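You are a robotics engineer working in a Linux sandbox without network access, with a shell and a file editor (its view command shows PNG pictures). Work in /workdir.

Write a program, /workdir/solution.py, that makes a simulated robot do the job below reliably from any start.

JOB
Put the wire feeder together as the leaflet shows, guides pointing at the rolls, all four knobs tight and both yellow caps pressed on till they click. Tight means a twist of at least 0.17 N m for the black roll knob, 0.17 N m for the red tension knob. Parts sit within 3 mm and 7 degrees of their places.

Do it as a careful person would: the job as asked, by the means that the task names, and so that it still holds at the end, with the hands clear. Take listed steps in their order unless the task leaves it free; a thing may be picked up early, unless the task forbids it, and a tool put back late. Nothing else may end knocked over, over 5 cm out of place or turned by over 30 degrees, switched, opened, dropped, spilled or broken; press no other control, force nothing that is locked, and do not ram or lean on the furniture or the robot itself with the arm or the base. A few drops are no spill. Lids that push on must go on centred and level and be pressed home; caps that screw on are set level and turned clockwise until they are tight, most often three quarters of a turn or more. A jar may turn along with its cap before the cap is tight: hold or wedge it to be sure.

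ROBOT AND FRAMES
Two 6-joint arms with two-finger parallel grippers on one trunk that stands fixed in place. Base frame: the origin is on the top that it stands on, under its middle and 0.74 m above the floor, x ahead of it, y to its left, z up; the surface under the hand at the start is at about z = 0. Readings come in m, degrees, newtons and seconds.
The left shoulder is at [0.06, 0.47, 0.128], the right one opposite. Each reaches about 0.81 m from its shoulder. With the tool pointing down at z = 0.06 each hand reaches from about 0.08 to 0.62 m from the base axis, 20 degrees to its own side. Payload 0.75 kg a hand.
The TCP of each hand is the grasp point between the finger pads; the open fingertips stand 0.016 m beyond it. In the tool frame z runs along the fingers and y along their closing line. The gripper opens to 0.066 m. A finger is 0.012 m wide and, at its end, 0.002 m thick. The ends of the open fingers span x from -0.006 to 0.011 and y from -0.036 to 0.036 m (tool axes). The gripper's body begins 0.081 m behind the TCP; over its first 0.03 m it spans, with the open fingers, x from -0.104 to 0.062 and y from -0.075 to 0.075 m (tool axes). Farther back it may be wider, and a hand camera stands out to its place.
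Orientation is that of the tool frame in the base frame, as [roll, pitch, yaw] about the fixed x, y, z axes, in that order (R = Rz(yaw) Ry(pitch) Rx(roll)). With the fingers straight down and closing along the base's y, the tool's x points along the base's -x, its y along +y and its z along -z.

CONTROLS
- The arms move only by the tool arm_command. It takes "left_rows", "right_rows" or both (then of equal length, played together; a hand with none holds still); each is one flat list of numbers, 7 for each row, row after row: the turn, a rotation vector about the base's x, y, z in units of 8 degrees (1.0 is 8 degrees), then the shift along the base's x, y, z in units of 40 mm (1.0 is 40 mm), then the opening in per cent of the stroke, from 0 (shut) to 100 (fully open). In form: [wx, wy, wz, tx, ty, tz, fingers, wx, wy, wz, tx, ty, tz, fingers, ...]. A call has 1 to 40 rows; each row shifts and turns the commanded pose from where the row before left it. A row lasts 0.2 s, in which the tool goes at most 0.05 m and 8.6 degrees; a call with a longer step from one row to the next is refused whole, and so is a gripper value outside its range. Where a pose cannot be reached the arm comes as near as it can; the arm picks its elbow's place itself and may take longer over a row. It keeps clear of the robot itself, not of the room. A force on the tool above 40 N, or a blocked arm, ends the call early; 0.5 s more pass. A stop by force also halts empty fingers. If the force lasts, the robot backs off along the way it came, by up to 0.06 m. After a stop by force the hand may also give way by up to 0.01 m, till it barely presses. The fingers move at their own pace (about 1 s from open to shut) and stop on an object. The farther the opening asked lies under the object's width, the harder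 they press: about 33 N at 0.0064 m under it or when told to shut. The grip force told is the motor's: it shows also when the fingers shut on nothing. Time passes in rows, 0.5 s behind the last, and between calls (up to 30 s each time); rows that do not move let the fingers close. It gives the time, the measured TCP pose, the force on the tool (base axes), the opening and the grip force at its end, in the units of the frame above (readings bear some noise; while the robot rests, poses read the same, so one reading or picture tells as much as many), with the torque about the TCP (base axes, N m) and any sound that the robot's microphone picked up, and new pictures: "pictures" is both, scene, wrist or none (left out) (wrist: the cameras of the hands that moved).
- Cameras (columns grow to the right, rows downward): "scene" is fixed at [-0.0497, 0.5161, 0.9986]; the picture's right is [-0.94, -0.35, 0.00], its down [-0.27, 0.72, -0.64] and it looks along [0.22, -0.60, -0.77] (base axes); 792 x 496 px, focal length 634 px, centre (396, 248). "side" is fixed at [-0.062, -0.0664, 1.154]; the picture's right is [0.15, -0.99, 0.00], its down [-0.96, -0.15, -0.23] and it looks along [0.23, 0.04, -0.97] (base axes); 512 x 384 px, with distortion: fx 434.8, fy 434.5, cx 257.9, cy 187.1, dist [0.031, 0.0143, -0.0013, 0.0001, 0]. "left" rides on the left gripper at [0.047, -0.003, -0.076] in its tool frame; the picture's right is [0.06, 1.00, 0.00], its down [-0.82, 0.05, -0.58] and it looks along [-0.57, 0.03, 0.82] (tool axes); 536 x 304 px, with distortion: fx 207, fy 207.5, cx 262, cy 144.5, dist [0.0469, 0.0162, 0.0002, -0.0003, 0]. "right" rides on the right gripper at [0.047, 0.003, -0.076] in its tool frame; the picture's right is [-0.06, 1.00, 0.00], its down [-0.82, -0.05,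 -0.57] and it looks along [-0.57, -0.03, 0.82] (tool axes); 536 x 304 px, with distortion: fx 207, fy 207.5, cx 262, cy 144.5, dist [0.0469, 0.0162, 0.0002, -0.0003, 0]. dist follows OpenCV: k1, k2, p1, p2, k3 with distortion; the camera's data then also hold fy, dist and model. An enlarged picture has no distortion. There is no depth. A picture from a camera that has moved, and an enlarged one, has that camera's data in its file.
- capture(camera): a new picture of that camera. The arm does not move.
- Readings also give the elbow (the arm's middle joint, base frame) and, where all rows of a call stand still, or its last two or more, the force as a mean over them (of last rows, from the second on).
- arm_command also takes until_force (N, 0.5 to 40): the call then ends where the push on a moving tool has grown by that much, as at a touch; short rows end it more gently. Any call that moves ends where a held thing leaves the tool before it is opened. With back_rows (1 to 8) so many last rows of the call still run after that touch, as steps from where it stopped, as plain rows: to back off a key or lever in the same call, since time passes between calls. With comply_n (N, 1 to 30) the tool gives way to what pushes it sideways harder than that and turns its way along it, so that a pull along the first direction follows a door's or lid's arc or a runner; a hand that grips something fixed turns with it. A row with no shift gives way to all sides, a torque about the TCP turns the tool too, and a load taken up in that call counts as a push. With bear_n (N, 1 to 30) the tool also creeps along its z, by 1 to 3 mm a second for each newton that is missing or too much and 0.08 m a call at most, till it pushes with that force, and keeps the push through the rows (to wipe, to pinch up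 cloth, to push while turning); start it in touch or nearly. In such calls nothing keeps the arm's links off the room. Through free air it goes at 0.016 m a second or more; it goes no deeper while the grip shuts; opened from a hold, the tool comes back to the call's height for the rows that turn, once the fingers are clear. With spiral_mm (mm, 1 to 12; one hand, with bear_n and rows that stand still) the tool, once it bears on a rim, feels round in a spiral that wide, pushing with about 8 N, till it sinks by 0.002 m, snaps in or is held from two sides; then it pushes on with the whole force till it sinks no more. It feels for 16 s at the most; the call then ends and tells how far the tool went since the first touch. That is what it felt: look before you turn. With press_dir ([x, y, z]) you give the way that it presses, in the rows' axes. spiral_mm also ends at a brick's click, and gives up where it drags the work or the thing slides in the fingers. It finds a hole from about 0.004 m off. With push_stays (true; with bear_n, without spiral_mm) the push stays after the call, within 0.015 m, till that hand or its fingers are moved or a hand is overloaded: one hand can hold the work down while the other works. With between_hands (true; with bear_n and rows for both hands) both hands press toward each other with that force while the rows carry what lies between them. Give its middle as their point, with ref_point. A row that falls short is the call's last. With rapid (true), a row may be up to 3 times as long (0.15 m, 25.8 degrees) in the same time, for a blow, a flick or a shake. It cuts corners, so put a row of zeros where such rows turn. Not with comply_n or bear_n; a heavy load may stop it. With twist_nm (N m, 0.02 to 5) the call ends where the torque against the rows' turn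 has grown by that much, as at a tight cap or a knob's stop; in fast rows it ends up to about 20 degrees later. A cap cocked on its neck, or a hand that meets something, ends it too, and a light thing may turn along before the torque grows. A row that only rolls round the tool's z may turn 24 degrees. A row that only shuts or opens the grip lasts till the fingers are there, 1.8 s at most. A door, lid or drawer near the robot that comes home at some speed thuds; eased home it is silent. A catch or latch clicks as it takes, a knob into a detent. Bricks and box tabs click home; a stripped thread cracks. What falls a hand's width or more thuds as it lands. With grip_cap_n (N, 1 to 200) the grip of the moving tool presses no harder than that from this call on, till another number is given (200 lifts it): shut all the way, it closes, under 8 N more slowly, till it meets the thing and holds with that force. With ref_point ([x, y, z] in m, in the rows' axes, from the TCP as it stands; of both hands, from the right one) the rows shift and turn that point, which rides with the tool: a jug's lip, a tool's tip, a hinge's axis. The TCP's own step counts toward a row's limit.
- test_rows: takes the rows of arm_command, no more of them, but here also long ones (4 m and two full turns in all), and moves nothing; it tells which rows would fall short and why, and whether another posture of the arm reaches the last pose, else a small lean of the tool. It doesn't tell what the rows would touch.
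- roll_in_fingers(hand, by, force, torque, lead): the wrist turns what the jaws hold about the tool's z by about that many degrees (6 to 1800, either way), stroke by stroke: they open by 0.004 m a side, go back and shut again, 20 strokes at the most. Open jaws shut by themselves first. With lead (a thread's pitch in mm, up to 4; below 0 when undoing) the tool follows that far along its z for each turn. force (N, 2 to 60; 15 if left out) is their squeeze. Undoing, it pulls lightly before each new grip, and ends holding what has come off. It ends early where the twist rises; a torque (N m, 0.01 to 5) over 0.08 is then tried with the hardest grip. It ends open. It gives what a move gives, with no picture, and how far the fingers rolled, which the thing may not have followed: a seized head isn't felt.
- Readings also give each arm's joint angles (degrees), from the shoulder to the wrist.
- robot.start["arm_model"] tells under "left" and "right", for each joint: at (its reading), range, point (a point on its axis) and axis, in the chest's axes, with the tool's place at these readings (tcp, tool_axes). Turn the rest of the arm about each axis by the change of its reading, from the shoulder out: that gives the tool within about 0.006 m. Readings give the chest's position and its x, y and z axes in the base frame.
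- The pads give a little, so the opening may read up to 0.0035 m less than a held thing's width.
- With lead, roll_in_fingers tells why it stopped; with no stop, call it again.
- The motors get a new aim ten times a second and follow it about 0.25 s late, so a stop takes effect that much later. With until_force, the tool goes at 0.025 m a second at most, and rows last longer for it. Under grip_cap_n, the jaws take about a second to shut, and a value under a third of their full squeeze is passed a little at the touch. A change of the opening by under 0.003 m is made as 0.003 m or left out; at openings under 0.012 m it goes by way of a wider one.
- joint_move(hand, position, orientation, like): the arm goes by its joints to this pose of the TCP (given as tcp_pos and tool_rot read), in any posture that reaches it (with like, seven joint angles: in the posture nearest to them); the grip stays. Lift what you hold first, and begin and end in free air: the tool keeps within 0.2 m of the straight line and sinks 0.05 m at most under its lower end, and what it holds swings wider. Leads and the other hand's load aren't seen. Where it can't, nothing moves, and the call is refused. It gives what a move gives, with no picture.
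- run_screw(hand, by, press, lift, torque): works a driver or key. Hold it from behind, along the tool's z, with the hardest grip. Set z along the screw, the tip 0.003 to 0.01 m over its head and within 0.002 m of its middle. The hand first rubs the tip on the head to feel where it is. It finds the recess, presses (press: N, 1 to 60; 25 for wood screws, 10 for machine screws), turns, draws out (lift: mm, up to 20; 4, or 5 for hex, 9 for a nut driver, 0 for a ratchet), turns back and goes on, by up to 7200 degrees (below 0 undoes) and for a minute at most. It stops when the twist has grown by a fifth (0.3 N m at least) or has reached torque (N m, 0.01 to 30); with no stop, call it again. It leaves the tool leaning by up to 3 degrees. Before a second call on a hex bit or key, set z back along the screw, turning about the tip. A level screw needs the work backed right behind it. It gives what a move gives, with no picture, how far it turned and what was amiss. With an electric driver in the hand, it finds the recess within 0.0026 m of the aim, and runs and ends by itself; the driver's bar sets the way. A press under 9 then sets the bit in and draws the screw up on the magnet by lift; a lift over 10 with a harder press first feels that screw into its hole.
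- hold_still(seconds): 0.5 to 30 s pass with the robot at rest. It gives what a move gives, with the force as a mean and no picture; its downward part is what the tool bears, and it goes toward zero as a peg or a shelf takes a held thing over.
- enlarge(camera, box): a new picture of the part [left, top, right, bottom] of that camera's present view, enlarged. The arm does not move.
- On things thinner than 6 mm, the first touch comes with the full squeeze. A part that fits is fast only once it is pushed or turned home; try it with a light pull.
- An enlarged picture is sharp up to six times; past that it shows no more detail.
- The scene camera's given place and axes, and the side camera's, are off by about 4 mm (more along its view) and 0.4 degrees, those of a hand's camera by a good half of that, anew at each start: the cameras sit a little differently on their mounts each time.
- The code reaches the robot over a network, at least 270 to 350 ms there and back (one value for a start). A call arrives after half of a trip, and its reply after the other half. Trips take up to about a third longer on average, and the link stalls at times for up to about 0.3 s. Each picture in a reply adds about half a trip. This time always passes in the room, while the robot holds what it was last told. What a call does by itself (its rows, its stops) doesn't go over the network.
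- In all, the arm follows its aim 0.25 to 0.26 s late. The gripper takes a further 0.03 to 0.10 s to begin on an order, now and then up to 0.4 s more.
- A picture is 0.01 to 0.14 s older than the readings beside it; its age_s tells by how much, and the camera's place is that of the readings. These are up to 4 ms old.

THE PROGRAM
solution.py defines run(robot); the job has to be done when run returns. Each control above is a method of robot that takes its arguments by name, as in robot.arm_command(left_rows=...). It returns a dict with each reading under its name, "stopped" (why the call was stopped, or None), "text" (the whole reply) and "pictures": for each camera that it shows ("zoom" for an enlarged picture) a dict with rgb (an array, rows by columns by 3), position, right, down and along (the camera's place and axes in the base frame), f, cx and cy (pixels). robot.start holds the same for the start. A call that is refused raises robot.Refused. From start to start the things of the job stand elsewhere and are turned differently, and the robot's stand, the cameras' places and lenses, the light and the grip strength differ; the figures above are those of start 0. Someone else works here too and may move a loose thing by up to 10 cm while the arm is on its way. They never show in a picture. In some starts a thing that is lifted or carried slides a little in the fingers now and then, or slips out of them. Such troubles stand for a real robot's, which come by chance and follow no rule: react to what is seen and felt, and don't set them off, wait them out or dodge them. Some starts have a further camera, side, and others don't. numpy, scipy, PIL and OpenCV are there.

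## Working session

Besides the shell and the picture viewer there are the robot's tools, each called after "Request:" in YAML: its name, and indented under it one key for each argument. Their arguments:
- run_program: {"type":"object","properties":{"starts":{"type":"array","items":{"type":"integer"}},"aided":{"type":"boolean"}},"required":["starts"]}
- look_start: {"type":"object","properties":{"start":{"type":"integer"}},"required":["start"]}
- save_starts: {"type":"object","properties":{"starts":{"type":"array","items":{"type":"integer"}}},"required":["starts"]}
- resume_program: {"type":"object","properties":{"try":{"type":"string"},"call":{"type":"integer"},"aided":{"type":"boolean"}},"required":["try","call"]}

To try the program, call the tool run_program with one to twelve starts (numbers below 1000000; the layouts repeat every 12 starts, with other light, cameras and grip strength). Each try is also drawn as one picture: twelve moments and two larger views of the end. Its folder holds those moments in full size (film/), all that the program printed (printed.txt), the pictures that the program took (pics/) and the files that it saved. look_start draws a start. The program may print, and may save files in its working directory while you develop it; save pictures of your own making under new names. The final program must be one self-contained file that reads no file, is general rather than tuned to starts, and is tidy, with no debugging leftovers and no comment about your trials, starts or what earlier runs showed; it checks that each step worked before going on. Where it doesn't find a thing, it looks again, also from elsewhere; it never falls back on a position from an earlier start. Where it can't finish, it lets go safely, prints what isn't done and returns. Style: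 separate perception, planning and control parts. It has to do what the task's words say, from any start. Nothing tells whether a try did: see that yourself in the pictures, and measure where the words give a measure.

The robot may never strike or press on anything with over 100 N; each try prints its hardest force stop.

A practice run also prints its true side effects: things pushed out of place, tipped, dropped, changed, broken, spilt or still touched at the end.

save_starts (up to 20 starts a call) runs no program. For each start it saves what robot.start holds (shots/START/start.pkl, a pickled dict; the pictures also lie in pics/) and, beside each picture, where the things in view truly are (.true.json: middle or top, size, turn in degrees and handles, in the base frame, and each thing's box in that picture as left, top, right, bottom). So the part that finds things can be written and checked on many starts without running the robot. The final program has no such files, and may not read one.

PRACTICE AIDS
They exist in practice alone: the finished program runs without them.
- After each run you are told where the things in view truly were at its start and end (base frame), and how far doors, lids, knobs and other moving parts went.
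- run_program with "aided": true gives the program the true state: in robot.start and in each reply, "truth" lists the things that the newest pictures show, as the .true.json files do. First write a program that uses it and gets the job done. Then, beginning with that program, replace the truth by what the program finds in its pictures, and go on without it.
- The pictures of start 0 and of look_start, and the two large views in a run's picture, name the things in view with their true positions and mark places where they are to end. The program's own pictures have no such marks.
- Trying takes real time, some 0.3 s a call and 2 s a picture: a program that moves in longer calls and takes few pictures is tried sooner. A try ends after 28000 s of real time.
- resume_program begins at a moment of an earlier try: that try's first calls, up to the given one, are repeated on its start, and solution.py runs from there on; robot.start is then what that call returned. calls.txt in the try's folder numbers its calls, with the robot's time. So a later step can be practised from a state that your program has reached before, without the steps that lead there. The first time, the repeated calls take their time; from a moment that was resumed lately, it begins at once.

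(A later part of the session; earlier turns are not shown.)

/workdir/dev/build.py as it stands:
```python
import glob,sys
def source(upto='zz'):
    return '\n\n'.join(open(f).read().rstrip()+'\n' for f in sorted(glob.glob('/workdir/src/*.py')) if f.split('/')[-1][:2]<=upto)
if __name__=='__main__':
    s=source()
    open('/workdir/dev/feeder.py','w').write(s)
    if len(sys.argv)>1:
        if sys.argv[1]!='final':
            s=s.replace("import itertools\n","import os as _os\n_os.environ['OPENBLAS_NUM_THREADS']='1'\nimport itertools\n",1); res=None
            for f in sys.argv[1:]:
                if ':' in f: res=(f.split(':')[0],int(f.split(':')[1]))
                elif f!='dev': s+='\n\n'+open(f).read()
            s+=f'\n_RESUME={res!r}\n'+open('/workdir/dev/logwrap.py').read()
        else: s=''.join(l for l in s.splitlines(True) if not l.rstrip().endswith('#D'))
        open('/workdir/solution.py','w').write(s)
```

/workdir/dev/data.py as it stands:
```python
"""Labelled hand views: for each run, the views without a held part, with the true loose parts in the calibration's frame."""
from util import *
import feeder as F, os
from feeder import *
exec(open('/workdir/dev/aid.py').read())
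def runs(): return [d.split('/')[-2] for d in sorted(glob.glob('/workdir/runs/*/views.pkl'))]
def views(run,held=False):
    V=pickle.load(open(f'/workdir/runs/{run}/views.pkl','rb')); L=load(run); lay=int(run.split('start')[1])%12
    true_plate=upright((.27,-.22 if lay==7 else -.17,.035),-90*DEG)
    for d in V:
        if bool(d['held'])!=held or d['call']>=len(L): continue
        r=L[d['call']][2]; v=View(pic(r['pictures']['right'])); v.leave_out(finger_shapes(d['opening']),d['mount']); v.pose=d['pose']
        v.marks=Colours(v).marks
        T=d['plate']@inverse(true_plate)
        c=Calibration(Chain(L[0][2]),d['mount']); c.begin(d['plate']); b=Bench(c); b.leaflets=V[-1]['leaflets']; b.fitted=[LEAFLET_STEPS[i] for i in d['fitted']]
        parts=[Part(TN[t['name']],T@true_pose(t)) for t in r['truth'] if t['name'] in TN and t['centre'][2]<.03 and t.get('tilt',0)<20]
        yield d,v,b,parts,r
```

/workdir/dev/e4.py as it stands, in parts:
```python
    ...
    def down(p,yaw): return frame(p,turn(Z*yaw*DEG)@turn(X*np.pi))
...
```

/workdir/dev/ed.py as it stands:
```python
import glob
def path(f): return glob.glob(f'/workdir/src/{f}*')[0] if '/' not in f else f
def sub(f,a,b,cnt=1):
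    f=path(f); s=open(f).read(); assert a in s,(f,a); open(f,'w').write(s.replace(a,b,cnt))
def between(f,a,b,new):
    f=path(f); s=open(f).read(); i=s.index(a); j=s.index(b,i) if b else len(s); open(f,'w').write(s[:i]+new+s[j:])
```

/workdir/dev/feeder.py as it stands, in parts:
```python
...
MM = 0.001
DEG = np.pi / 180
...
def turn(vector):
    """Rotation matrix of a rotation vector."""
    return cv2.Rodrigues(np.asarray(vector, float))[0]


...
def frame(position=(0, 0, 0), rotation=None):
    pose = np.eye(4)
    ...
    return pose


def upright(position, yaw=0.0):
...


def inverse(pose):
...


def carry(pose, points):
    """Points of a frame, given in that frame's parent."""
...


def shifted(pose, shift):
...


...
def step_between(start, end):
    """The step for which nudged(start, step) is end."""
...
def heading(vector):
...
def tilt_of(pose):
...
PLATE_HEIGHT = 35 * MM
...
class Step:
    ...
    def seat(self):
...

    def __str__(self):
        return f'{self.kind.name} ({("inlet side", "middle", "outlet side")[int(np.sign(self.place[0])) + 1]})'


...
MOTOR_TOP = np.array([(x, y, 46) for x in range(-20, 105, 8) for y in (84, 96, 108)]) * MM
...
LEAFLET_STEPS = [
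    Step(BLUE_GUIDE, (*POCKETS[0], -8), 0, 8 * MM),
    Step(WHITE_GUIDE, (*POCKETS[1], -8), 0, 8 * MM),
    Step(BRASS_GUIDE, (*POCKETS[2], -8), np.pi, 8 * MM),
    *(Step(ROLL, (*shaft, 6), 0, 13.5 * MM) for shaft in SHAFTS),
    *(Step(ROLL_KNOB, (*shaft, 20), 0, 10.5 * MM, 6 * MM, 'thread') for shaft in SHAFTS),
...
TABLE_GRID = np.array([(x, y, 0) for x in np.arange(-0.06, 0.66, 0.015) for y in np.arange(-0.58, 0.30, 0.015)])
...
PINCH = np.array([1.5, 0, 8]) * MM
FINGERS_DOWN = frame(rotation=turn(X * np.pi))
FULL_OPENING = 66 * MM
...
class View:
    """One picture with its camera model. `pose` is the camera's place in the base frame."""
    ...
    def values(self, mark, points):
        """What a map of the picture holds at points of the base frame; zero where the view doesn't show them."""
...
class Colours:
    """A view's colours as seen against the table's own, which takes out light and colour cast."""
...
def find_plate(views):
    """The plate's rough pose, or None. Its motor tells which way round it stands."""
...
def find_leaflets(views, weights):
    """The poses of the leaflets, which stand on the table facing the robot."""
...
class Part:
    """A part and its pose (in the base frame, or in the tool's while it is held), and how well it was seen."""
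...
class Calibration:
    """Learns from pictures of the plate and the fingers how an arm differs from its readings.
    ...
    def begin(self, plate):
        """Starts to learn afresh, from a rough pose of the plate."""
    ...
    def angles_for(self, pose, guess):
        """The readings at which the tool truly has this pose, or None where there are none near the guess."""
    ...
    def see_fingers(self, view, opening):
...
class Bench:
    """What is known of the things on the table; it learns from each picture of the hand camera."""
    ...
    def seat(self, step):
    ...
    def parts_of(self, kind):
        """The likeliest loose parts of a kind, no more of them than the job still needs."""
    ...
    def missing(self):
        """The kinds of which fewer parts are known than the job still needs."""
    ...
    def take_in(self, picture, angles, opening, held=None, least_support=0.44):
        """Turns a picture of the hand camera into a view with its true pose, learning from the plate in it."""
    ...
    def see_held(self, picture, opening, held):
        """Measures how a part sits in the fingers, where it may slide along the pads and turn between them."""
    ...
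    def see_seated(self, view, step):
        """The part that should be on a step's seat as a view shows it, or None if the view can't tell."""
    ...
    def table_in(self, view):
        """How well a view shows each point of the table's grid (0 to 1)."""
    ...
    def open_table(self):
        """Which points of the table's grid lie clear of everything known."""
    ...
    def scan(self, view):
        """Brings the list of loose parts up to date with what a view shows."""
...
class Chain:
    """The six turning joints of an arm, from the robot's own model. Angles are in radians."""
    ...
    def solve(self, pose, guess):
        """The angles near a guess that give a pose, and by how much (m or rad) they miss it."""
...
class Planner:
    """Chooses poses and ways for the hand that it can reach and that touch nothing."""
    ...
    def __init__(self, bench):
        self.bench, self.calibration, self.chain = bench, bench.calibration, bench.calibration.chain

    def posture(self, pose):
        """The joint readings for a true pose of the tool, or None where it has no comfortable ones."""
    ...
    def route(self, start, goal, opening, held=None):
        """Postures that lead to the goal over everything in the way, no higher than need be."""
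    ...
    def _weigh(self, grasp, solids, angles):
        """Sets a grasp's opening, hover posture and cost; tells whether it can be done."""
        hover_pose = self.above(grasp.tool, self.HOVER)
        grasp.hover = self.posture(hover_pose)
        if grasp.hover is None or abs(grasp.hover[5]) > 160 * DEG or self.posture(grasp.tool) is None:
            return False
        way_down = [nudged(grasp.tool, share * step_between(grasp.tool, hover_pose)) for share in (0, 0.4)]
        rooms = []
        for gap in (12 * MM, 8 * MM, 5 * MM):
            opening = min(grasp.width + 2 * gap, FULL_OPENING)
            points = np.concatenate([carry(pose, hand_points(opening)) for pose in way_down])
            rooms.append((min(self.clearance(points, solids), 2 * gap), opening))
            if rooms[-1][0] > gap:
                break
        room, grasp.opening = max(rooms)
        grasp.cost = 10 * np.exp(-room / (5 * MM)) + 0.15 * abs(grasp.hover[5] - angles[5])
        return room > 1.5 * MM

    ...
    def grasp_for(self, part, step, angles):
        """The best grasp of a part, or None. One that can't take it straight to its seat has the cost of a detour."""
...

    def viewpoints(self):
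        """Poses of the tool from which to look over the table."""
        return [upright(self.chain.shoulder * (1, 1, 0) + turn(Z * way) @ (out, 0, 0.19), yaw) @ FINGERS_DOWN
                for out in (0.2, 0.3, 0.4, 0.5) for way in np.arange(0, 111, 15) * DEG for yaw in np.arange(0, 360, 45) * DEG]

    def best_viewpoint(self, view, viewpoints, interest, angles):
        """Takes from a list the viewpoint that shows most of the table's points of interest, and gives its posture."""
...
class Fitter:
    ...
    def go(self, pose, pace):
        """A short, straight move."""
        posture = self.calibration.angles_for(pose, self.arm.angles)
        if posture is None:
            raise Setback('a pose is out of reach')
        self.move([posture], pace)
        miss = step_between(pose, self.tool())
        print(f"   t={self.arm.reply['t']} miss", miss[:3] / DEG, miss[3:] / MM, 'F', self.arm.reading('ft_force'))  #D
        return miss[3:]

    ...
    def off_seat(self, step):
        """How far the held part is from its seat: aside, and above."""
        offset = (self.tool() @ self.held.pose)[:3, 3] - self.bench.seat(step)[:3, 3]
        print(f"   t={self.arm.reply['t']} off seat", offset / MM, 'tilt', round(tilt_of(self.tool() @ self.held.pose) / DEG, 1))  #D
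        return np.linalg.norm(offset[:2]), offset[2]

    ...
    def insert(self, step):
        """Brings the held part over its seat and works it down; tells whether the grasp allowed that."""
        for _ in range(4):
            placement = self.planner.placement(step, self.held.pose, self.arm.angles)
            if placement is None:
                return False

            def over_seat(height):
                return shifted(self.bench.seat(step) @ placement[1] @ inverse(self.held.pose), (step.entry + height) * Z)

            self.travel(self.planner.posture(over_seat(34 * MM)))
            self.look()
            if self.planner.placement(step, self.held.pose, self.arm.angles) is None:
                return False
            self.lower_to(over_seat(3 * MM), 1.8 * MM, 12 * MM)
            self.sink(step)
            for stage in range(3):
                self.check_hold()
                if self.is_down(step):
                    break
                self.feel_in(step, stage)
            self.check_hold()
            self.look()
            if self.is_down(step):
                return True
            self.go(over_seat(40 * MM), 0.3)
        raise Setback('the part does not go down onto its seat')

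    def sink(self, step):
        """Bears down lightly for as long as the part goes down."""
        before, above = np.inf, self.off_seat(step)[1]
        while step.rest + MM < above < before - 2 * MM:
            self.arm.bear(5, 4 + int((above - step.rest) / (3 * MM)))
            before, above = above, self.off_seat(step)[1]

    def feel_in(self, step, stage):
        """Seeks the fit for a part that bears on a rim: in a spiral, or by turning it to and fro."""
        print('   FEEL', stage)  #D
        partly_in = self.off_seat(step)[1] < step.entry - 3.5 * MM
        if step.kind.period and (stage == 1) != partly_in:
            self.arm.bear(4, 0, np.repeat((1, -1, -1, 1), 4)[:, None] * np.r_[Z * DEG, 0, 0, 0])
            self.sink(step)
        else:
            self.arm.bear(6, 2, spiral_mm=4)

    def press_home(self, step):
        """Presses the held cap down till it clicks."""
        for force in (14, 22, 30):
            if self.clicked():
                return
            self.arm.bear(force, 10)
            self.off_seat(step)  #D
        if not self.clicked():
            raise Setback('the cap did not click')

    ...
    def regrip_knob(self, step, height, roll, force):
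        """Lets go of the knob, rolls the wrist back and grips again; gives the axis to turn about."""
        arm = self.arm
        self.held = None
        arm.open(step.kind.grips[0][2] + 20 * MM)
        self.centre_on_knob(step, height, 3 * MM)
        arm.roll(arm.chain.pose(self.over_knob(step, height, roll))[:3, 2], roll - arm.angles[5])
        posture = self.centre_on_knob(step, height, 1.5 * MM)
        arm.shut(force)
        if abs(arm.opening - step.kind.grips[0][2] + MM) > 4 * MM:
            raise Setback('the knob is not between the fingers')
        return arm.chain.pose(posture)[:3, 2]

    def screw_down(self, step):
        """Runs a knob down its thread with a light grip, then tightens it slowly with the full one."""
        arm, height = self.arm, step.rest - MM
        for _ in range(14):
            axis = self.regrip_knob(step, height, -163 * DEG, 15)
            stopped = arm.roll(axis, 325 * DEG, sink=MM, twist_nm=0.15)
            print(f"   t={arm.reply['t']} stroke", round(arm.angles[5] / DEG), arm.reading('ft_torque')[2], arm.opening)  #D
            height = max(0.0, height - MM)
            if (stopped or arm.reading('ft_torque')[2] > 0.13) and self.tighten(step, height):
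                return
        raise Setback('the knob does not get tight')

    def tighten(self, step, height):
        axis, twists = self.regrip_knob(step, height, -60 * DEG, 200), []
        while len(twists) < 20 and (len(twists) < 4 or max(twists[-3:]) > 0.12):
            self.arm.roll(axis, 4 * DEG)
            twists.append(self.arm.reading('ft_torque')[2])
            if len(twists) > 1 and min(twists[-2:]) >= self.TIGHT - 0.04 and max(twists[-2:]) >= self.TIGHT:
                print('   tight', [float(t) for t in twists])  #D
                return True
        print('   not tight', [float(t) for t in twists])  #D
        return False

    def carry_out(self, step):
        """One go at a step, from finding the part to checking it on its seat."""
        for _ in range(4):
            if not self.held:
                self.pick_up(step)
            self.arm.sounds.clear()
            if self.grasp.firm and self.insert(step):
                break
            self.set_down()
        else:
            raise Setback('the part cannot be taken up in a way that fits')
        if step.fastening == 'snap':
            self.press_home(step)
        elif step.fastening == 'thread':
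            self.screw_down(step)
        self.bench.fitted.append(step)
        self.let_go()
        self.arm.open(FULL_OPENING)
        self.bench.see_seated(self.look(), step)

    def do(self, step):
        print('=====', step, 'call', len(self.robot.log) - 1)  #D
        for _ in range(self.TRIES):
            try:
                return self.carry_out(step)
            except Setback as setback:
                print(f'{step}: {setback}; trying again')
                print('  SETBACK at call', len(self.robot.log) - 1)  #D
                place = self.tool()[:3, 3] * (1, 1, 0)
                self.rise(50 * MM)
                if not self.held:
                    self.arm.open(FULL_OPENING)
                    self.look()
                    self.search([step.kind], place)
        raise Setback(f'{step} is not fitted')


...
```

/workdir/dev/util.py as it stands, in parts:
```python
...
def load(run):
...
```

```bash
cd /workdir; cat > src/60_arm.py <<'E'
# =============================================================================
# Control: the arm
# =============================================================================

class Setback(Exception):
    """A move didn't work out; the step is taken up again after a fresh look."""


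class Arm:
    """Moves the right arm and its fingers, and keeps its latest readings.

    Every move counts from where the arm is measured to be, which takes out its sag. A joint trails
    its command by its SLACK, so one that changes direction is given that much ahead.
    """

    ROW_TURN, ROW_ROLL, ROW_SHIFT = 8 * DEG, 23 * DEG, 40 * MM
    SLACK = np.array([0.12, 0.58, 0.45, 0.12, 0.2, 0.2]) * DEG
    STIFFNESS = 2.3 / MM
    STILL = np.zeros(6)

    def __init__(self, robot):
        self.robot = robot
        self.chain = Chain(robot.start)
        self.aperture = 100.0
        self.commanded_axis = None
        self.sounds = []
        self._take(robot.start)

    def _take(self, reply):
        self.reply = reply
        pose = frame(self.reading('tcp_pos'), Rotation.from_euler('xyz', self.reading('tool_rot') * DEG).as_matrix())
        self.angles = self.chain.solve(pose, self.reading('joint angles')[Chain.USED] * DEG)[0]
        self.opening = float(self.reading('grip_width'))
        self.load, self.twist = self.reading('ft_force')[2], self.reading('ft_torque')[2]
        if self.commanded_axis is None or reply['stopped']:
            self.commanded_axis, self.trailing = pose[:3, 2], np.zeros(6)
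        if reply.get('heard'):
            self.sounds.append(str(reply['heard']))
        if reply.get('heard') or reply.get('stopped'): print('   >>', reply.get('heard'), '|', reply['stopped'])  #D

    def reading(self, name):
        return np.array(self.reply[f'right_{name}'], float)

    def picture(self):
        return self.robot.capture(camera='right')['pictures']['right']

    def send(self, steps, **options):
        """Plays steps of the tool (rotation vector and shift), one to a row; gives why it stopped, if it did."""
        steps = np.reshape(steps, (-1, 6))
        rows = np.c_[steps[:, :3] / self.ROW_TURN, steps[:, 3:] / self.ROW_SHIFT, np.full(len(steps), self.aperture)]
        try:
            reply = self.robot.arm_command(right_rows=rows.ravel().tolist(), **options)
        except self.robot.Refused as refusal:
            self.commanded_axis = self.chain.pose(self.angles)[:3, 2]
            raise Setback(f'a move was refused: {refusal}') from refusal
        for step in steps:
            self.commanded_axis = turn(step[:3]) @ self.commanded_axis
        self._take(reply)
        return reply['stopped']

    def follow(self, path, pace=1.0, **options):
        """Goes through a list of postures; gives why it stopped, if it did."""
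        steps = []
        for start, end in zip([self.angles, *path], path):
            lead = np.clip(self.trailing + self.SLACK * (end - start) / (0.6 * DEG), -self.SLACK, self.SLACK) - self.trailing
            self.trailing += lead
            count, excess = 1, np.inf
            while excess > 1:
                poses = [self.chain.pose(angles) for angles in np.linspace(start, end, count + 1)]
                leg = np.array([step_between(*pair) for pair in zip(poses, poses[1:])])
                excess = max(np.linalg.norm(leg[:, :3], axis=1).max() / self.ROW_TURN,
                             np.linalg.norm(leg[:, 3:], axis=1).max() / (pace * self.ROW_SHIFT))
                count = max(count + 1, int(count * excess))
            steps += [step_between(poses[0], self.chain.pose(start + lead)), *leg]
        steps.append(self.STILL)
        return next(filter(None, (self.send(steps[i:i + 40], **options) for i in range(0, len(steps), 40))), None)

    def roll(self, angle, sink=0.0, **options):
        """Turns the tool about its own axis, clockwise as seen from behind; gives why it stopped, if it did."""
        count = int(abs(angle) / self.ROW_ROLL) + 1
        return self.send([np.r_[self.commanded_axis * angle, -sink * Z] / count] * count, **options)

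    def bear(self, force, rows, steps=(), **options):
        """Sinks for so many rows, until the tool bears down with this force, and keeps that up through the steps."""
        return self.send([self.STILL] * rows + list(steps), bear_n=force, press_dir=[0.0, 0.0, -1.0], **options)

    def set_opening(self, opening):
        """The opening that the fingers take during the next move."""
        self.aperture = float(np.clip(100 * opening / FULL_OPENING, 0, 100))

    def open(self, opening):
        """Opens the fingers; from a hold it first takes its push off them."""
        if self.aperture == 0:
            if self.load > 6:
                self.send([np.r_[0, 0, 0, (self.load - 3) / self.STIFFNESS * Z] / 2] * 2)
            self.trailing = np.zeros(6)
        self.set_opening(opening)
        self.send([self.STILL])

    def shut(self, force=200):
        self.set_opening(0)
        self.send([self.STILL] * 2, grip_cap_n=force)

    def grips(self, width):
        return abs(self.opening + MM - width) < 4 * MM
E
cat > src/65_handling.py <<'E'
# =============================================================================
# Control: looking, fetching and putting down
# =============================================================================

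class Hand:
    """The right hand with its camera: it checks each move, and knows what it holds."""

    def __init__(self, robot):
        self.arm = Arm(robot)
        self.home = self.arm.angles
        pictures = robot.start['pictures']
        self.view = View(pictures['right'])
        self.fixed_views = [View(pictures[name]) for name in ('scene', 'side') if name in pictures]
        self.calibration = Calibration(self.arm.chain, inverse(self.arm.chain.pose(self.home)) @ self.view.pose)
        self.bench = Bench(self.calibration)
        self.planner = Planner(self.bench)
        self.held = self.grasp = self.lost_at = None

    def tool(self):
        return self.calibration.tool(self.arm.angles)

    # ---- looking

    def look(self):
        """Takes a picture with the hand camera and learns from it about the held part or the loose ones."""
        picture = self.arm.picture()
        self.view = self.bench.take_in(picture, self.arm.angles, self.arm.opening, self.held)
        if self.held:
            self.bench.see_held(picture, self.arm.opening, self.held)
        else:
            self.bench.scan(self.view)
        return self.view

    def find_feeder(self):
        """The rough pose of the feeder's plate, looked for from more places if need be."""
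        views = [*self.fixed_views, self.view]
        for posture in self.planner.lookouts():
            plate = find_plate(views)
            if plate is not None:
                return plate
            self.travel(posture)
            views.append(View(self.arm.picture()))
        raise Setback('the feeder is nowhere to be seen')

    def get_bearings(self):
        """Looks at the plate from several sides to learn the arm's errors, and finds the leaflets and the parts."""
        arm, bench, shots = self.arm, self.bench, []
        self.calibration.begin(self.find_feeder())
        print('  plate', self.calibration.plate()[:3, 3] / MM, heading(self.calibration.plate()[:3, 0]) / DEG)  #D
        for pose in self.planner.bearings():
            posture = self.planner.posture(pose)
            if posture is not None:
                self.travel(posture, FULL_OPENING)
                shots.append((arm.picture(), arm.angles, arm.opening))
                self.calibration.see_fingers(View(shots[-1][0]), arm.opening)
                self.view = bench.take_in(*shots[-1], least_support=0.6)
        for least_support in (0.5, 0.42):
            views = [bench.take_in(*shot, least_support=least_support) for shot in shots]
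            if all(view.shows_plate for view in views):
                break
        if sum(view.shows_plate for view in views) < 3:
            raise Setback('the feeder is not where it seemed to be')
        bench.leaflets = find_leaflets(views + self.fixed_views, [1.0] * len(views) + [0.3] * len(self.fixed_views))
        for self.view in views:
            bench.scan(self.view)
        self.search(bench.missing())

    def search(self, kinds, near=None, looks=12):
        """Looks over the table, or around a given place, until no part of these kinds is missing."""
        interest = 1.0 / (1 + 10 * self.bench.times_seen) if near is None else np.exp(-np.linalg.norm(TABLE_GRID - near, axis=1) / 0.06)
        interest = interest * self.bench.open_table()
        viewpoints = self.planner.viewpoints()
        for _ in range(looks):
            if not set(kinds) & set(self.bench.missing()):
                return
            print('  search', [k.name for k in self.bench.missing()])  #D
            self.travel(self.planner.best_viewpoint(self.view, viewpoints, interest, self.arm.angles), FULL_OPENING)
            interest = interest * (1 - 0.9 * self.bench.table_in(self.look()))

    # ---- moving

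    def move(self, path, pace=1.0, **options):
        stopped = self.arm.follow(path, pace, **options)
        self.check_hold()
        if stopped:
            raise Setback(stopped)

    def check_hold(self):
        """Makes sure that the held part is still between the fingers as it was taken."""
        if not self.held or (self.arm.grips(self.grasp.width) and not self.arm.reply['stopped']):
            return
        self.arm.shut()
        if self.arm.grips(self.grasp.width):
            return
        self.bench.upset.add(self.held.kind)
        if self.arm.opening > 2 * MM:
            self.grasp.width, self.grasp.firm = self.arm.opening + MM, False
            raise Setback('the part has shifted in the fingers')
        self.held, self.lost_at = None, self.tool()[:3, 3] * (1, 1, 0)
        raise Setback('the part has slipped out of the fingers')

    def travel(self, posture, opening=None):
        """Goes to a posture over whatever is in the way, the fingers taking a new opening as it goes."""
        if posture is None:
            raise Setback('a pose is out of reach')
        if opening:
            self.arm.set_opening(opening)
        self.move(self.planner.route(self.arm.angles, posture, max(opening or 0, self.arm.opening), self.held))

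    def go(self, pose, pace, **options):
        """A short, straight move; gives how far the tool ends from the pose."""
        posture = self.calibration.angles_for(pose, self.arm.angles)
        if posture is None:
            raise Setback('a pose is out of reach')
        self.move([posture], pace, **options)
        miss = step_between(pose, self.tool())  #D
        print(f"   t={self.arm.reply['t']} miss", miss[:3] / DEG, miss[3:] / MM, 'F', self.arm.reading('ft_force'))  #D
        return self.tool()[:3, 3] - pose[:3, 3]

    def rise(self, height):
        self.go(self.planner.above(self.tool(), height), 0.4)

    def lower_to(self, pose, tolerance, last_leg):
        """Comes down to a pose in stages, each making up for where the soft joints left the one before."""
        for again in range(3):
            if again:
                self.go(self.planner.above(pose, last_leg + 20 * MM), 0.4)
            if np.hypot(*self.go(self.planner.above(pose, last_leg), 0.25)[:2]) > 3.5 * MM:
                self.go(self.planner.above(pose, last_leg - 3 * MM), 0.12)
            miss = self.go(pose, 0.12, until_force=20)
            if miss[2] > 2 * MM and self.arm.load < 9:
                miss = self.go(pose, 0.12, until_force=20)
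            if miss[2] > 4 * MM and self.arm.load > 9:
                raise Setback('something is in the way')
            if np.hypot(*miss[:2]) < tolerance and miss[2] < 5 * MM:
                break
        return miss

    def recover(self):
        """After a setback: draws the hand up and takes a fresh look."""
        if not self.held:
            self.arm.open(self.arm.opening + 10 * MM * (self.arm.aperture == 0))
        if self.tool()[2, 3] < 0.14:
            self.rise(50 * MM)
        if not self.held:
            self.arm.open(FULL_OPENING)
        self.look()

    # ---- fetching

    def choose(self, step):
        """The part that is best to take for a step, and the grasp for it; one that lies on the feeder comes first."""
        for looks in (10, 20):
            near, self.lost_at = self.lost_at, None
            self.search([step.kind], near, looks)
            options = [(part, self.planner.grasp_for(part, step, self.arm.angles)) for part in self.bench.parts_of(step.kind)]
            if any(grasp for _, grasp in options):
                return min(((part, grasp) for part, grasp in options if grasp),
                           key=lambda option: (option[0].level < 10 * MM, option[1].cost))
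            for part, _ in options:
                print('  NO GRASP', part.middle / MM, tilt_of(part.pose) / DEG)  #D
                self.bench.loose.remove(part)
        self.bench.upset.add(step.kind)
        raise Setback('no such part was found where the hand can take it')

    def reach_for(self, step):
        """Brings the hand over a part for the step and measures it anew: gives the part, and the grasp for it."""
        for _ in range(6):
            part, grasp = self.choose(step)
            self.travel(grasp.hover, grasp.opening)
            planned_at, part.distance = part.pose, np.inf
            self.look()
            seen_at = min((part.pose @ spin for spin in part.kind.spins), key=lambda pose: np.linalg.norm(pose - planned_at))
            if part.distance == np.inf:
                print('  GONE' if part not in self.bench.loose else '  UNSEEN')  #D
                self.lost_at = planned_at[:3, 3] * (1, 1, 0)
                self.planner.shunned.append(grasp.tool)
                self.bench.loose = [other for other in self.bench.loose if other is not part]
            elif np.abs(step_between(planned_at, seen_at) * (0.05, 0.05, 0.05, 1, 1, 1)).max() < 6 * MM:
                grasp.tool = seen_at @ inverse(planned_at) @ grasp.tool
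                return part, grasp
        raise Setback('the part does not stay where it was seen')

    def pick_up(self, step):
        """Takes hold of a part for the step and lifts it."""
        part, grasp = self.reach_for(step)
        print('  grasp', grasp.tool[:3, 3] / MM, 'lean', round(180 - tilt_of(grasp.tool) / DEG), 'q', grasp.hover / DEG, 'open', grasp.opening / MM, 'cost', round(grasp.cost, 2))  #D
        try:
            if np.linalg.norm(self.lower_to(grasp.tool, 2.5 * MM, 22 * MM)) > 7 * MM:
                raise Setback('the fingers did not get down beside the part')
            self.arm.shut()
            print('   width', self.arm.opening / MM, self.arm.reading('grip_force'))  #D
            if not self.arm.grips(grasp.width):
                raise Setback('the fingers did not close on the part')
        except Setback:
            self.planner.shunned.append(grasp.tool)
            self.bench.upset.add(part.kind)
            raise
        self.bench.loose.remove(part)
        self.held, self.grasp = Part(part.kind, shifted(grasp.hold, (inverse(self.tool()) @ grasp.tool)[:3, 3] * (1, 0, 1))), grasp
        self.rise(self.planner.HOVER)
        self.look()

    def let_go(self, gap=5 * MM):
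        """Opens the fingers a little, draws them up without brushing the part, and looks down on it."""
        holding, self.held = self.tool(), None
        self.arm.open(self.arm.opening + MM + 2 * gap)
        self.go(self.planner.above(holding, 55 * MM), 0.35)
        self.arm.open(FULL_OPENING)
        self.look()

    def set_down(self):
        """Stands the held part on a free spot of the table."""
        spot = self.planner.set_down(self.held, self.grasp.width, self.arm.angles)
        if spot is None:
            raise Setback('there is no free spot to set the part down')
        print('  set down at', spot[:3, 3] / MM, tilt_of(spot) / DEG)  #D
        self.travel(self.planner.posture(self.planner.above(spot @ inverse(self.held.pose), self.planner.HOVER)))
        self.look()
        self.lower_to(shifted(spot @ inverse(self.held.pose), 4 * MM * Z), 6 * MM, 15 * MM)
        self.arm.bear(4, 5)
        place = (self.tool() @ self.held.pose)[:3, 3]
        print('   down', (place - spot[:3, 3]) / MM)  #D
        self.bench.loose.append(Part(self.held.kind, shifted(spot, (place - spot[:3, 3]) * (1, 1, 0))))
        self.let_go(10 * MM)

    def withdraw(self):
        """Puts down what it still holds, if need be right where it is, and goes back to where it started."""
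        if self.held:
            with suppress(Setback):
                self.set_down()
        with suppress(Setback):
            if self.held:
                self.arm.bear(4, 30)
            if self.arm.aperture == 0:
                self.let_go()
            self.travel(self.home, FULL_OPENING)
E
cat > src/70_job.py <<'E'
# =============================================================================
# Control: the job
# =============================================================================

class Fitter:
    """Carries out the leaflet's steps in their order, looking, feeling and listening as it goes."""

    TRIES = 8
    TIGHT = 0.33

    def __init__(self, hand):
        self.hand, self.arm, self.bench, self.planner = hand, hand.arm, hand.bench, hand.planner
        self.done = set()
        self.strokes = Counter()

    def open_steps(self):
        return [step for step in LEAFLET_STEPS if step not in self.done]

    # ---- putting parts on their seats

    def off_seat(self, step):
        """How far the held part is from its seat: aside, and above."""
        offset = (self.hand.tool() @ self.hand.held.pose)[:3, 3] - self.bench.seat(step)[:3, 3]
        print(f"   t={self.arm.reply['t']} off seat", offset / MM, 'tilt', round(tilt_of(self.hand.tool() @ self.hand.held.pose) / DEG, 1), 'F', self.arm.reading('ft_force'))  #D
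        return np.linalg.norm(offset[:2]), offset[2]

    def is_down(self, step):
        aside, above = self.off_seat(step)
        return aside < 4 * MM and above < step.rest + 2.2 * MM

    def bear(self, *push, **options):
        self.arm.bear(*push, **options)
        self.hand.check_hold()

    def sink(self, step):
        """Bears down lightly for as long as the part goes down."""
        before, above = np.inf, self.off_seat(step)[1]
        for _ in range(8):
            if above < step.rest + MM or (above > before - 1.5 * MM and self.arm.load > 4.5):
                return
            self.bear(5, 5 + int((above - step.rest) / (3 * MM)))
            before, above = above, self.off_seat(step)[1]

    def feel_in(self, step, stage):
        """Seeks the fit for a part that bears on a rim: in a spiral, or by turning it to and fro."""
        print('   FEEL', stage)  #D
        partly_in = self.off_seat(step)[1] < step.entry - 3.5 * MM
        if step.kind.period and (stage == 1) != partly_in:
            self.bear(4, 0, np.repeat((1, -1, -1, 1), 4)[:, None] * np.r_[Z * DEG, 0, 0, 0])
            self.sink(step)
        else:
            self.bear(6, 2, spiral_mm=4)

    def insert(self, step):
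        """Brings the held part over its seat and works it down; tells whether the grasp allowed that."""
        hand = self.hand
        for _ in range(4):
            placement = self.planner.placement(step, hand.held.pose, self.arm.angles)
            if placement is None:
                return False

            def over_seat(height):
                return shifted(self.bench.seat(step) @ placement[1] @ inverse(hand.held.pose), (step.entry + height) * Z)

            hand.travel(self.planner.posture(over_seat(34 * MM)))
            hand.look()
            if self.planner.placement(step, hand.held.pose, self.arm.angles) is None:
                return False
            self.arm.sounds.clear()
            hand.lower_to(over_seat(3 * MM), 1.8 * MM, 12 * MM)
            self.sink(step)
            for stage in range(3):
                if self.is_down(step):
                    break
                self.feel_in(step, stage)
            if step.fastening != 'snap' or not self.is_down(step):
                hand.look()
            if self.is_down(step):
                return True
            hand.go(over_seat(40 * MM), 0.3)
        raise Setback('the part does not go down onto its seat')

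    def clicked(self):
        """Whether the last thing heard of a cap was its click, not the pop with which it comes off."""
        heard = ' '.join(self.arm.sounds)
        return max(heard.rfind('snap'), heard.rfind('click')) > heard.rfind('pop')

    def press_home(self):
        """Presses the held cap down till it clicks."""
        for force in (14, 22, 30):
            if not self.clicked():
                self.bear(force, 10)
        if not self.clicked():
            raise Setback('the cap did not click')

    def place(self, step):
        """Fetches a part and puts it on its seat, by way of a new grasp where the first doesn't fit there."""
        for _ in range(5):
            if not self.hand.held:
                self.hand.pick_up(step)
            if self.hand.grasp.firm and self.insert(step):
                if step.fastening == 'snap':
                    self.press_home()
                self.bench.fitted.append(step)
                return
            self.hand.set_down()
        raise Setback('the part cannot be taken up in a way that fits')

    # ---- screwing knobs down

    def over_knob(self, step):
        """The tool's pose for gripping a knob on its thread, with the wrist rolled as it is."""
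        height = max(0.0, step.rest - (1 + self.strokes[step]) * MM) + step.kind.grips[0][0][2] + PINCH[2] + 1.5 * MM
        return upright(self.bench.seat(step)[:3, 3] + height * Z, heading(self.hand.tool()[:3, 0])) @ FINGERS_DOWN

    def centre_on_knob(self, step, tolerance):
        pose = self.over_knob(step)
        for _ in range(3):
            if np.linalg.norm(step_between(pose, self.hand.tool()) * (0.05, 0.05, 0, 1, 1, 0.5)) > tolerance:
                self.hand.go(pose, 0.3)

    def regrip_knob(self, step, roll, force):
        """Lets go of the knob, rolls the wrist to an angle and grips again."""
        arm, width = self.arm, step.kind.grips[0][2]
        arm.open(width + 20 * MM)
        self.centre_on_knob(step, 3 * MM)
        arm.roll(roll - arm.angles[5])
        self.centre_on_knob(step, 1.5 * MM)
        arm.shut(force)
        if not arm.grips(width):
            raise Setback('the knob is not between the fingers')

    def tighten(self, step):
        """Turns a knob slowly with the full grip; tells whether the twist rose until it was tight."""
        self.regrip_knob(step, -60 * DEG, 200)
        twists = []
        while len(twists) < 20 and (len(twists) < 4 or max(twists[-3:]) > 0.12):
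            self.arm.roll(4 * DEG)
            twists.append(self.arm.twist)
            if len(twists) > 1 and min(twists[-2:]) >= self.TIGHT - 0.04 and max(twists[-2:]) >= self.TIGHT:
                print('   tight', self.strokes[step], [float(t) for t in twists])  #D
                return True
        print('   not tight', [float(t) for t in twists])  #D
        return False

    def screw_down(self, step):
        """Runs a knob down its thread with a light grip, pressing on it at first, and tightens it."""
        arm, hand = self.arm, self.hand
        if not hand.held:
            hand.travel(self.planner.inspections(step, arm.angles)[0], step.kind.grips[0][2] + 20 * MM)
            hand.lower_to(self.over_knob(step), 3 * MM, 28 * MM)
        hand.held = None
        for _ in range(14):
            self.regrip_knob(step, -163 * DEG, 15)
            push = {'bear_n': 4} if self.strokes[step] < 2 else {'sink': MM}
            binds = arm.roll(325 * DEG, twist_nm=0.15, **push) or arm.twist > 0.13
            print(f"   t={arm.reply['t']} stroke", round(arm.angles[5] / DEG), arm.twist, arm.opening, arm.load)  #D
            if binds and self.strokes[step] < 2:
                print('   COCKED')  #D
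                arm.shut()
                arm.roll(-163 * DEG - arm.angles[5])
                continue
            self.strokes[step] += 1
            if binds and self.tighten(step):
                return
        raise Setback('the knob does not get tight')

    # ---- checking

    def sits_right(self, step, seen):
        off = step_between(self.bench.seat(step), seen.pose)
        return seen.support > 0.28 and seen.contrast > 0.3 and np.linalg.norm(off[:3]) < 6 * DEG and off[5] < step.rest + 3 * MM

    def unseat(self, step, seen):
        """Opens a step again; its part counts as a loose one, where it was seen or wherever it is found."""
        print('  UNSEAT', step, seen and (seen.contrast, seen.support))  #D
        self.bench.fitted.remove(step)
        self.done.discard(step)
        del self.strokes[step]
        if seen and seen.contrast > 0.3:
            self.bench.loose.append(Part(step.kind, upright(seen.pose[:3, 3], heading(seen.pose[:3, 0]))))
        else:
            self.bench.upset.add(step.kind)
            self.hand.lost_at = self.bench.seat(step)[:3, 3] * (1, 1, 0)

    def inspect(self, step):
        """Looks at a seat from close by, from several sides if need be; opens the step again if its part is amiss."""
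        seen = None
        print('  INSPECT', step)  #D
        for posture in self.planner.inspections(step, self.arm.angles)[:3]:
            self.hand.travel(posture, FULL_OPENING)
            seen = self.bench.see_seated(self.hand.look(), step) or seen
            if seen and self.sits_right(step, seen):
                return
        self.unseat(step, seen)

    def confirm(self, steps):
        """Checks the parts of these steps, and any other in view that no knob or cap holds down."""
        view = self.hand.view
        for step in self.bench.fitted[::-1]:
            if not any(other.holds_down(step) for other in self.bench.fitted) and (step in steps or not step.fastening):
                seen = self.bench.see_seated(view, step)
                if not self.sits_right(step, seen) if seen else step in steps:
                    self.inspect(step)

    # ---- the whole

    def take_stock(self, step):
        """After a setback: finds out whether a part that was let go of at its seat is on it."""
        lost_at = self.hand.lost_at
        if lost_at is not None and step not in self.bench.fitted and np.hypot(*(self.bench.seat(step)[:3, 3] - lost_at)[:2]) < 40 * MM:
            self.bench.fitted.append(step)
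        if step in self.bench.fitted:
            self.hand.lost_at = None
            self.inspect(step)

    def carry_out(self, step):
        """One go at a step, from finding the part to checking it on its seat."""
        print('=====', step, 'call', len(self.arm.robot.log) - 1)  #D
        self.take_stock(step)
        if step not in self.bench.fitted:
            self.place(step)
        if step.fastening == 'thread':
            self.screw_down(step)
        self.hand.let_go()
        if step.fastening == 'snap' and not self.clicked():
            self.unseat(step, self.bench.see_seated(self.hand.view, step))
            raise Setback('the cap is not fast')
        self.done.add(step)
        self.confirm([step])

    def persist(self, name, action, *arguments):
        """Tries an action until it goes through without a setback."""
        for again in range(self.TRIES):
            try:
                if again:
                    self.hand.recover()
                return action(*arguments)
            except Setback as setback:
                print(f'{name}: {setback}')
                print('  SETBACK at call', len(self.arm.robot.log) - 1)  #D
        raise Setback(f'{name} went wrong too often')

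    def assemble(self):
        self.persist('finding the feeder', self.hand.get_bearings)
        for _ in range(2 * len(LEAFLET_STEPS)):
            step = self.open_steps()[0]
            self.persist(step, self.carry_out, step)
            if not self.open_steps():
                print('===== last check call', len(self.arm.robot.log) - 1)  #D
                self.persist('the last check', self.confirm, LEAFLET_STEPS)
            if not self.open_steps():
                return


def run(robot):
    hand = Hand(robot)
    fitter = Fitter(hand)
    global FITTER; FITTER = fitter  #D
    try:
        fitter.assemble()
    except Setback as setback:
        print(f'Giving up: {setback}.')
    hand.withdraw()
    left = fitter.open_steps()
    print('Not done: ' + ', '.join(map(str, left)) if left else 'The feeder is assembled.')
E
cd dev; python3 - <<'E'
from ed import *
sub('20_',"""    def __str__(self):""","""    def holds_down(self, other):
        return bool(self.fastening) and other is not self and np.hypot(*np.subtract(self.place, other.place)[:2]) < 30

    def __str__(self):""")
sub('55_',"""bench.calibration, bench.calibration.chain
""","""bench.calibration, bench.calibration.chain
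        self.shunned = []
""")
sub('55_',"""        grasp.cost = 10 * np.exp(-room / (5 * MM)) + 0.15 * abs(grasp.hover[5] - angles[5])
""","""        failures = sum(np.linalg.norm(step_between(grasp.tool, pose) * (0.04, 0.04, 0.04, 1, 1, 1)) < 25 * MM for pose in self.shunned)
        grasp.cost = 10 * np.exp(-room / (5 * MM)) + 0.15 * abs(grasp.hover[5] - angles[5]) + 1.5 * failures
""")
sub('55_',"""    def viewpoints(self):
""","""    def lookouts(self):
        \"\"\"Postures high over the table, from which to look for the feeder.\"\"\"
        return [self.posture(upright((0.25, y, 0.3), np.pi) @ FINGERS_DOWN) for y in (-0.25, -0.05, -0.45, -0.25)]

    def bearings(self):
        \"\"\"Poses of the tool from which to look at the plate, each reckoned from what is known of it by then.\"\"\"
        for shift, yaw in (((-0.06, 0, 0.2), 180), ((-0.02, -0.1, 0.17), 235), ((0, -0.07, 0.09), 275),
                           ((-0.03, 0.06, 0.16), 140), ((0, 0.05, 0.085), 95)):
            yield upright(self.calibration.plate()[:3, 3] + shift, yaw * DEG) @ FINGERS_DOWN

    def inspections(self, step, angles):
        \"\"\"Postures from which to look down on a step's seat, the nearest first.\"\"\"
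        place = self.bench.seat(step)[:3, 3] + 85 * MM * Z
        postures = (self.posture(upright(place, yaw) @ FINGERS_DOWN) for yaw in np.arange(45, 360, 90) * DEG)
        return sorted((posture for posture in postures if posture is not None), key=lambda posture: abs(posture[5] - angles[5]))

    def viewpoints(self):
""")
E
python3 build.py; cat t1.py t3.py | head -60
```

```text
from util import *
from feeder import *
from fing import tool
def reg(s,c='scene'):
    st=pickle.load(open(f'/workdir/shots/{s}/start.pkl','rb')); v=View(st['pictures'][c]); W=upright((.27,-.17-(.05 if s%12==7 else 0),.035),-90*DEG)
    T=inverse(v.pose)@W; f=locate(v,PLATE,T,about_point(scatter(.5,(5,5,12)),T[:3,3]),guesses=10); v.pose=W@inverse(f.pose); return st,v
Lf=upright((.6,-.187,0),-89*DEG)
for s,pts in ((13,[((773,355),.263),((740,122),.263),((545,452),.002)]),(1,[((95,160),.263),((163,373),.263),((315,438),.002)])):
    st,v=reg(s)
    for p,h in pts: print(s,carry(inverse(Lf),v.on_level(np.array(p),h))*1000)
ims=[]
lf=Solid(6).block([(x,y+d,z) for x in(-210,210) for d in (0,3) for y,z in ((-96,0),(0,264))])
base=Solid(6).turned((0,0,0),Z,[(0,102),(8,102)]).turned((0,0,0),Z,[(8,57),(75,57)]).turned((0,0,0),Z,[(75,45),(150,45)])
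mast=Solid(6).turned((0,0,0),Z,[(0,45),(35,45),(90,30)]).turned((0,0,60),unit(np.array([-.3,0,1])),[(0,18),(500,18)])
hand=Solid(4).box((-45,-75,-111),(35,75,-60)).box((-104,-25,-150),(62,25,-70))
for s in (13,26,27,29):
    st,v=reg(s); C=inverse(v.pose)
    it=[(base,C@frame((.06,-.47,0))),(mast,C),(hand,C@tool(st)),(finger_shapes(.066),C@tool(st))]
    if s==13: it.append((lf,C@Lf))
    if s==29: it.append((lf,C@upright((.548,-.28,0),-87*DEG)))
    v.rgb=(255*(v.rgb/255.)**0.6).astype(np.uint8); ims.append(overlay(v,it,1.2))
mont(ims,'/workdir/tmp/a.png',2)
from data import *
ims=[]
for run,c in (('011_start1',74),('012_start4',30),('012_start3',41),('012_start6',4),('012_start6',18),('012_start11',171)):
    for d,v,b,parts,r in views(run):
        if d['call']==c:
            tab=Solid(1.5).box((-141,-5,-35),(141,20,-28)); P=inverse(v.pose)@d['plate']
            x,y=min((v.pixels(carry(P,[(s*.13,0,-.03)]))[0] for s in(-1,1) if carry(P,(s*.13,0,-.03))[2]>.03),key=lambda p:np.abs(p-(268,60)).sum())
            ims.append(overlay(v,[(tab,P,(255,0,255),[(Solid().box((-118,-55,-35),(118,70,0)),P,0)])],4,(x-55,y-45,x+55,y+45),1.4))
mont(ims,'../tmp/a.png',3)
```

```bash
cd /workdir/dev; python3 - <<'E'
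from ed import *
sub('70_',"""        view = self.hand.view
        for step in self.bench.fitted[::-1]:""","""        for step in self.bench.fitted[::-1]:""")
sub('70_',"seen = self.bench.see_seated(view, step)\n                if not self.sits_right(step, seen) if seen else step in steps:","seen = self.bench.see_seated(self.hand.view, step)\n                if (seen and not self.sits_right(step, seen)) or (not seen and step in steps):")
E
python3 build.py; cat > t4.py <<'E'
from util import *
from feeder import *
for s in range(32):
    st=pickle.load(open(f'/workdir/shots/{s}/start.pkl','rb'))
    class R: start=st
    h=Hand(R); views=[*h.fixed_views,h.view]; p=find_plate(views)
    marks=[Colours(v).marks for v in views]; q=shifted(p,-PLATE_HEIGHT*Z)
    ms=[sum(v.values(m['black']-m['wood'],carry(o,MOTOR_TOP)).sum() for v,m in zip(views,marks)) for o in (q,q@upright((0,.015,0),np.pi))]
    h.calibration.begin(p)
    print(s,len(views),p[:2,3]*1000,round(heading(p[:3,0])/DEG),np.round(ms),[x is not None for x in h.planner.lookouts()].count(True),[h.planner.posture(b) is not None for b in h.planner.bearings()].count(True),min(len(h.planner.inspections(t,h.home)) for t in LEAFLET_STEPS))
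E
python3 t4.py
```

```text
0 3 [ 276.6 -174.2] -88 [124. -94.] 3 5 3
1 3 [ 279.5 -170.7] -89 [113. -96.] 4 5 3
2 3 [ 272.4 -171.9] -88 [108. -72.] 3 5 3
3 3 [ 276.8 -174.1] -89 [ 94. -85.] 3 5 3
4 3 [ 272.8 -162.4] -87 [ 84. -50.] 3 5 3
5 3 [ 263.9 -165.5] -88 [ 94. -52.] 3 5 3
6 3 [ 270.  -172.1] -84 [104. -90.] 3 5 3
7 3 [ 276.7 -219.2] -88 [120. -57.] 3 5 3
8 3 [ 276.5 -165.9] -89 [ 84. -58.] 3 5 3
9 3 [ 272.4 -167.9] -89 [ 97. -74.] 3 5 3
10 3 [ 273.9 -167.5] -89 [124. -69.] 3 5 3
11 3 [ 269.2 -174.7] -87 [ 92. -75.] 3 5 3
12 3 [ 277.6 -177.7] -88 [109. -92.] 3 5 3
13 3 [ 276.3 -172.5] -88 [126. -92.] 3 5 3
14 3 [ 276.5 -170.2] -89 [121. -71.] 3 5 3
15 3 [ 276.8 -176.7] -88 [111. -66.] 3 5 3
16 3 [ 273.8 -173.3] -88 [ 71. -75.] 3 5 3
17 3 [ 268.6 -172. ] -87 [ 94. -44.] 3 5 3
18 3 [ 272.1 -172.2] -88 [137. -28.] 3 5 3
19 3 [ 271.7 -215.5] -88 [112.  -1.] 3 5 3
20 3 [ 273.  -166.5] -88 [ 88. -38.] 3 5 3
21 3 [ 270.5 -167.3] -88 [ 82. -66.] 3 5 3
22 3 [ 270.9 -167. ] -86 [129. -49.] 3 5 3
23 3 [ 274.4 -172.7] -88 [ 96. -51.] 3 5 3
24 3 [ 275.  -168.4] -88 [107. -68.] 3 5 3
25 3 [ 272.  -169.2] -89 [ 86. -95.] 3 5 3
26 3 [ 272.7 -182.2] -89 [116. -96.] 3 5 3
27 3 [ 276.1 -166.6] -89 [105. -85.] 3 5 3
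28 3 [ 273.7 -172.9] -86 [ 81. -69.] 3 5 3
29 3 [ 270.3 -172.5] -88 [ 93. -45.] 3 5 3
30 3 [ 269.1 -162.7] -88 [109. -67.] 3 5 3
31 3 [ 275.9 -223.3] -88 [119. -96.] 3 5 3
```

```bash
cd /workdir/dev; python3 - <<'E'
from ed import *
sub('55_',"upright((0.25, y, 0.3), np.pi) @ FINGERS_DOWN) for y in (-0.25, -0.05, -0.45, -0.25)","upright((0.25, y, 0.25), np.pi) @ FINGERS_DOWN) for y in (-0.25, -0.08, -0.45, -0.25)")
sub('/workdir/dev/t4.py',"views=[*h.fixed_views,h.view]","views=[h.fixed_views[0],h.view]")
E
python3 build.py dev; python3 t4.py | awk '{printf "%s | ", $0} NR%3==0 {print ""}'
```

```text
0 2 [ 277.4 -174.6] -88 [ 90. -47.] 4 5 3 | 1 2 [ 280.4 -167.6] -89 [ 80. -48.] 4 5 3 | 2 2 [ 275.4 -175.7] -90 [ 86. -18.] 4 5 3 | 
3 2 [ 278.6 -175.1] -88 [ 75. -46.] 4 5 3 | 4 2 [ 265.5 -158.1] -90 [54. -8.] 4 5 3 | 5 2 [ 261.  -164.7] -90 [ 49. -24.] 4 5 3 | 
6 2 [ 279.2 -171.2] -88 [ 66. -44.] 4 5 3 | 7 2 [ 280.1 -214.5] -87 [91. -0.] 4 5 3 | 8 2 [ 281.8 -167.6] -87 [ 55. -30.] 4 5 3 | 
9 2 [ 276.5 -167.3] -88 [ 60. -23.] 4 5 3 | 10 2 [ 267.1 -157.8] -83 [ 62. -47.] 4 5 3 | 11 2 [ 276.9 -174.3] -88 [ 38. -25.] 4 5 3 | 
12 2 [ 279.8 -183.8] -89 [ 82. -42.] 4 5 3 | 13 2 [ 276.2 -176.9] -89 [ 75. -45.] 4 5 3 | 14 2 [ 279.7 -170. ] -88 [ 92. -40.] 4 5 3 | 
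15 2 [ 276.9 -178.7] -89 [ 78. -18.] 4 5 3 | 16 2 [ 277.2 -172.3] -88 [ 32. -28.] 4 5 3 | 17 2 [ 283.1 -171.6] -87 [62.  6.] 4 5 3 | 
18 2 [ 271.9 -175.6] -88 [92. 15.] 4 5 3 | 19 2 [ 274.7 -209.7] -88 [78. 31.] 4 5 3 | 20 2 [ 277.9 -165.1] -88 [52.  0.] 4 5 3 | 
21 2 [ 267.5 -167. ] -88 [ 56. -27.] 4 5 3 | 22 2 [ 265.2 -159.9] -89 [82. -3.] 4 5 3 | 23 2 [ 257.8 -150.1] -84 [ 55. -33.] 4 5 3 | 
24 2 [ 273.9 -168.8] -90 [ 63. -18.] 4 5 3 | 25 2 [ 273.7 -169.8] -89 [ 51. -39.] 4 5 3 | 26 2 [ 272.4 -184.9] -90 [ 81. -48.] 4 5 3 | 
27 2 [ 276.2 -164.4] -90 [ 71. -38.] 4 5 3 | 28 2 [ 277.5 -176.7] -89 [ 40. -44.] 4 5 3 | 29 2 [ 271.7 -174.2] -89 [ 64. -25.] 4 5 3 | 
30 2 [ 263.3 -159.5] -89 [ 81. -23.] 4 5 3 | 31 2 [ 275.8 -221.2] -88 [ 76. -48.] 4 5 3 | 
```

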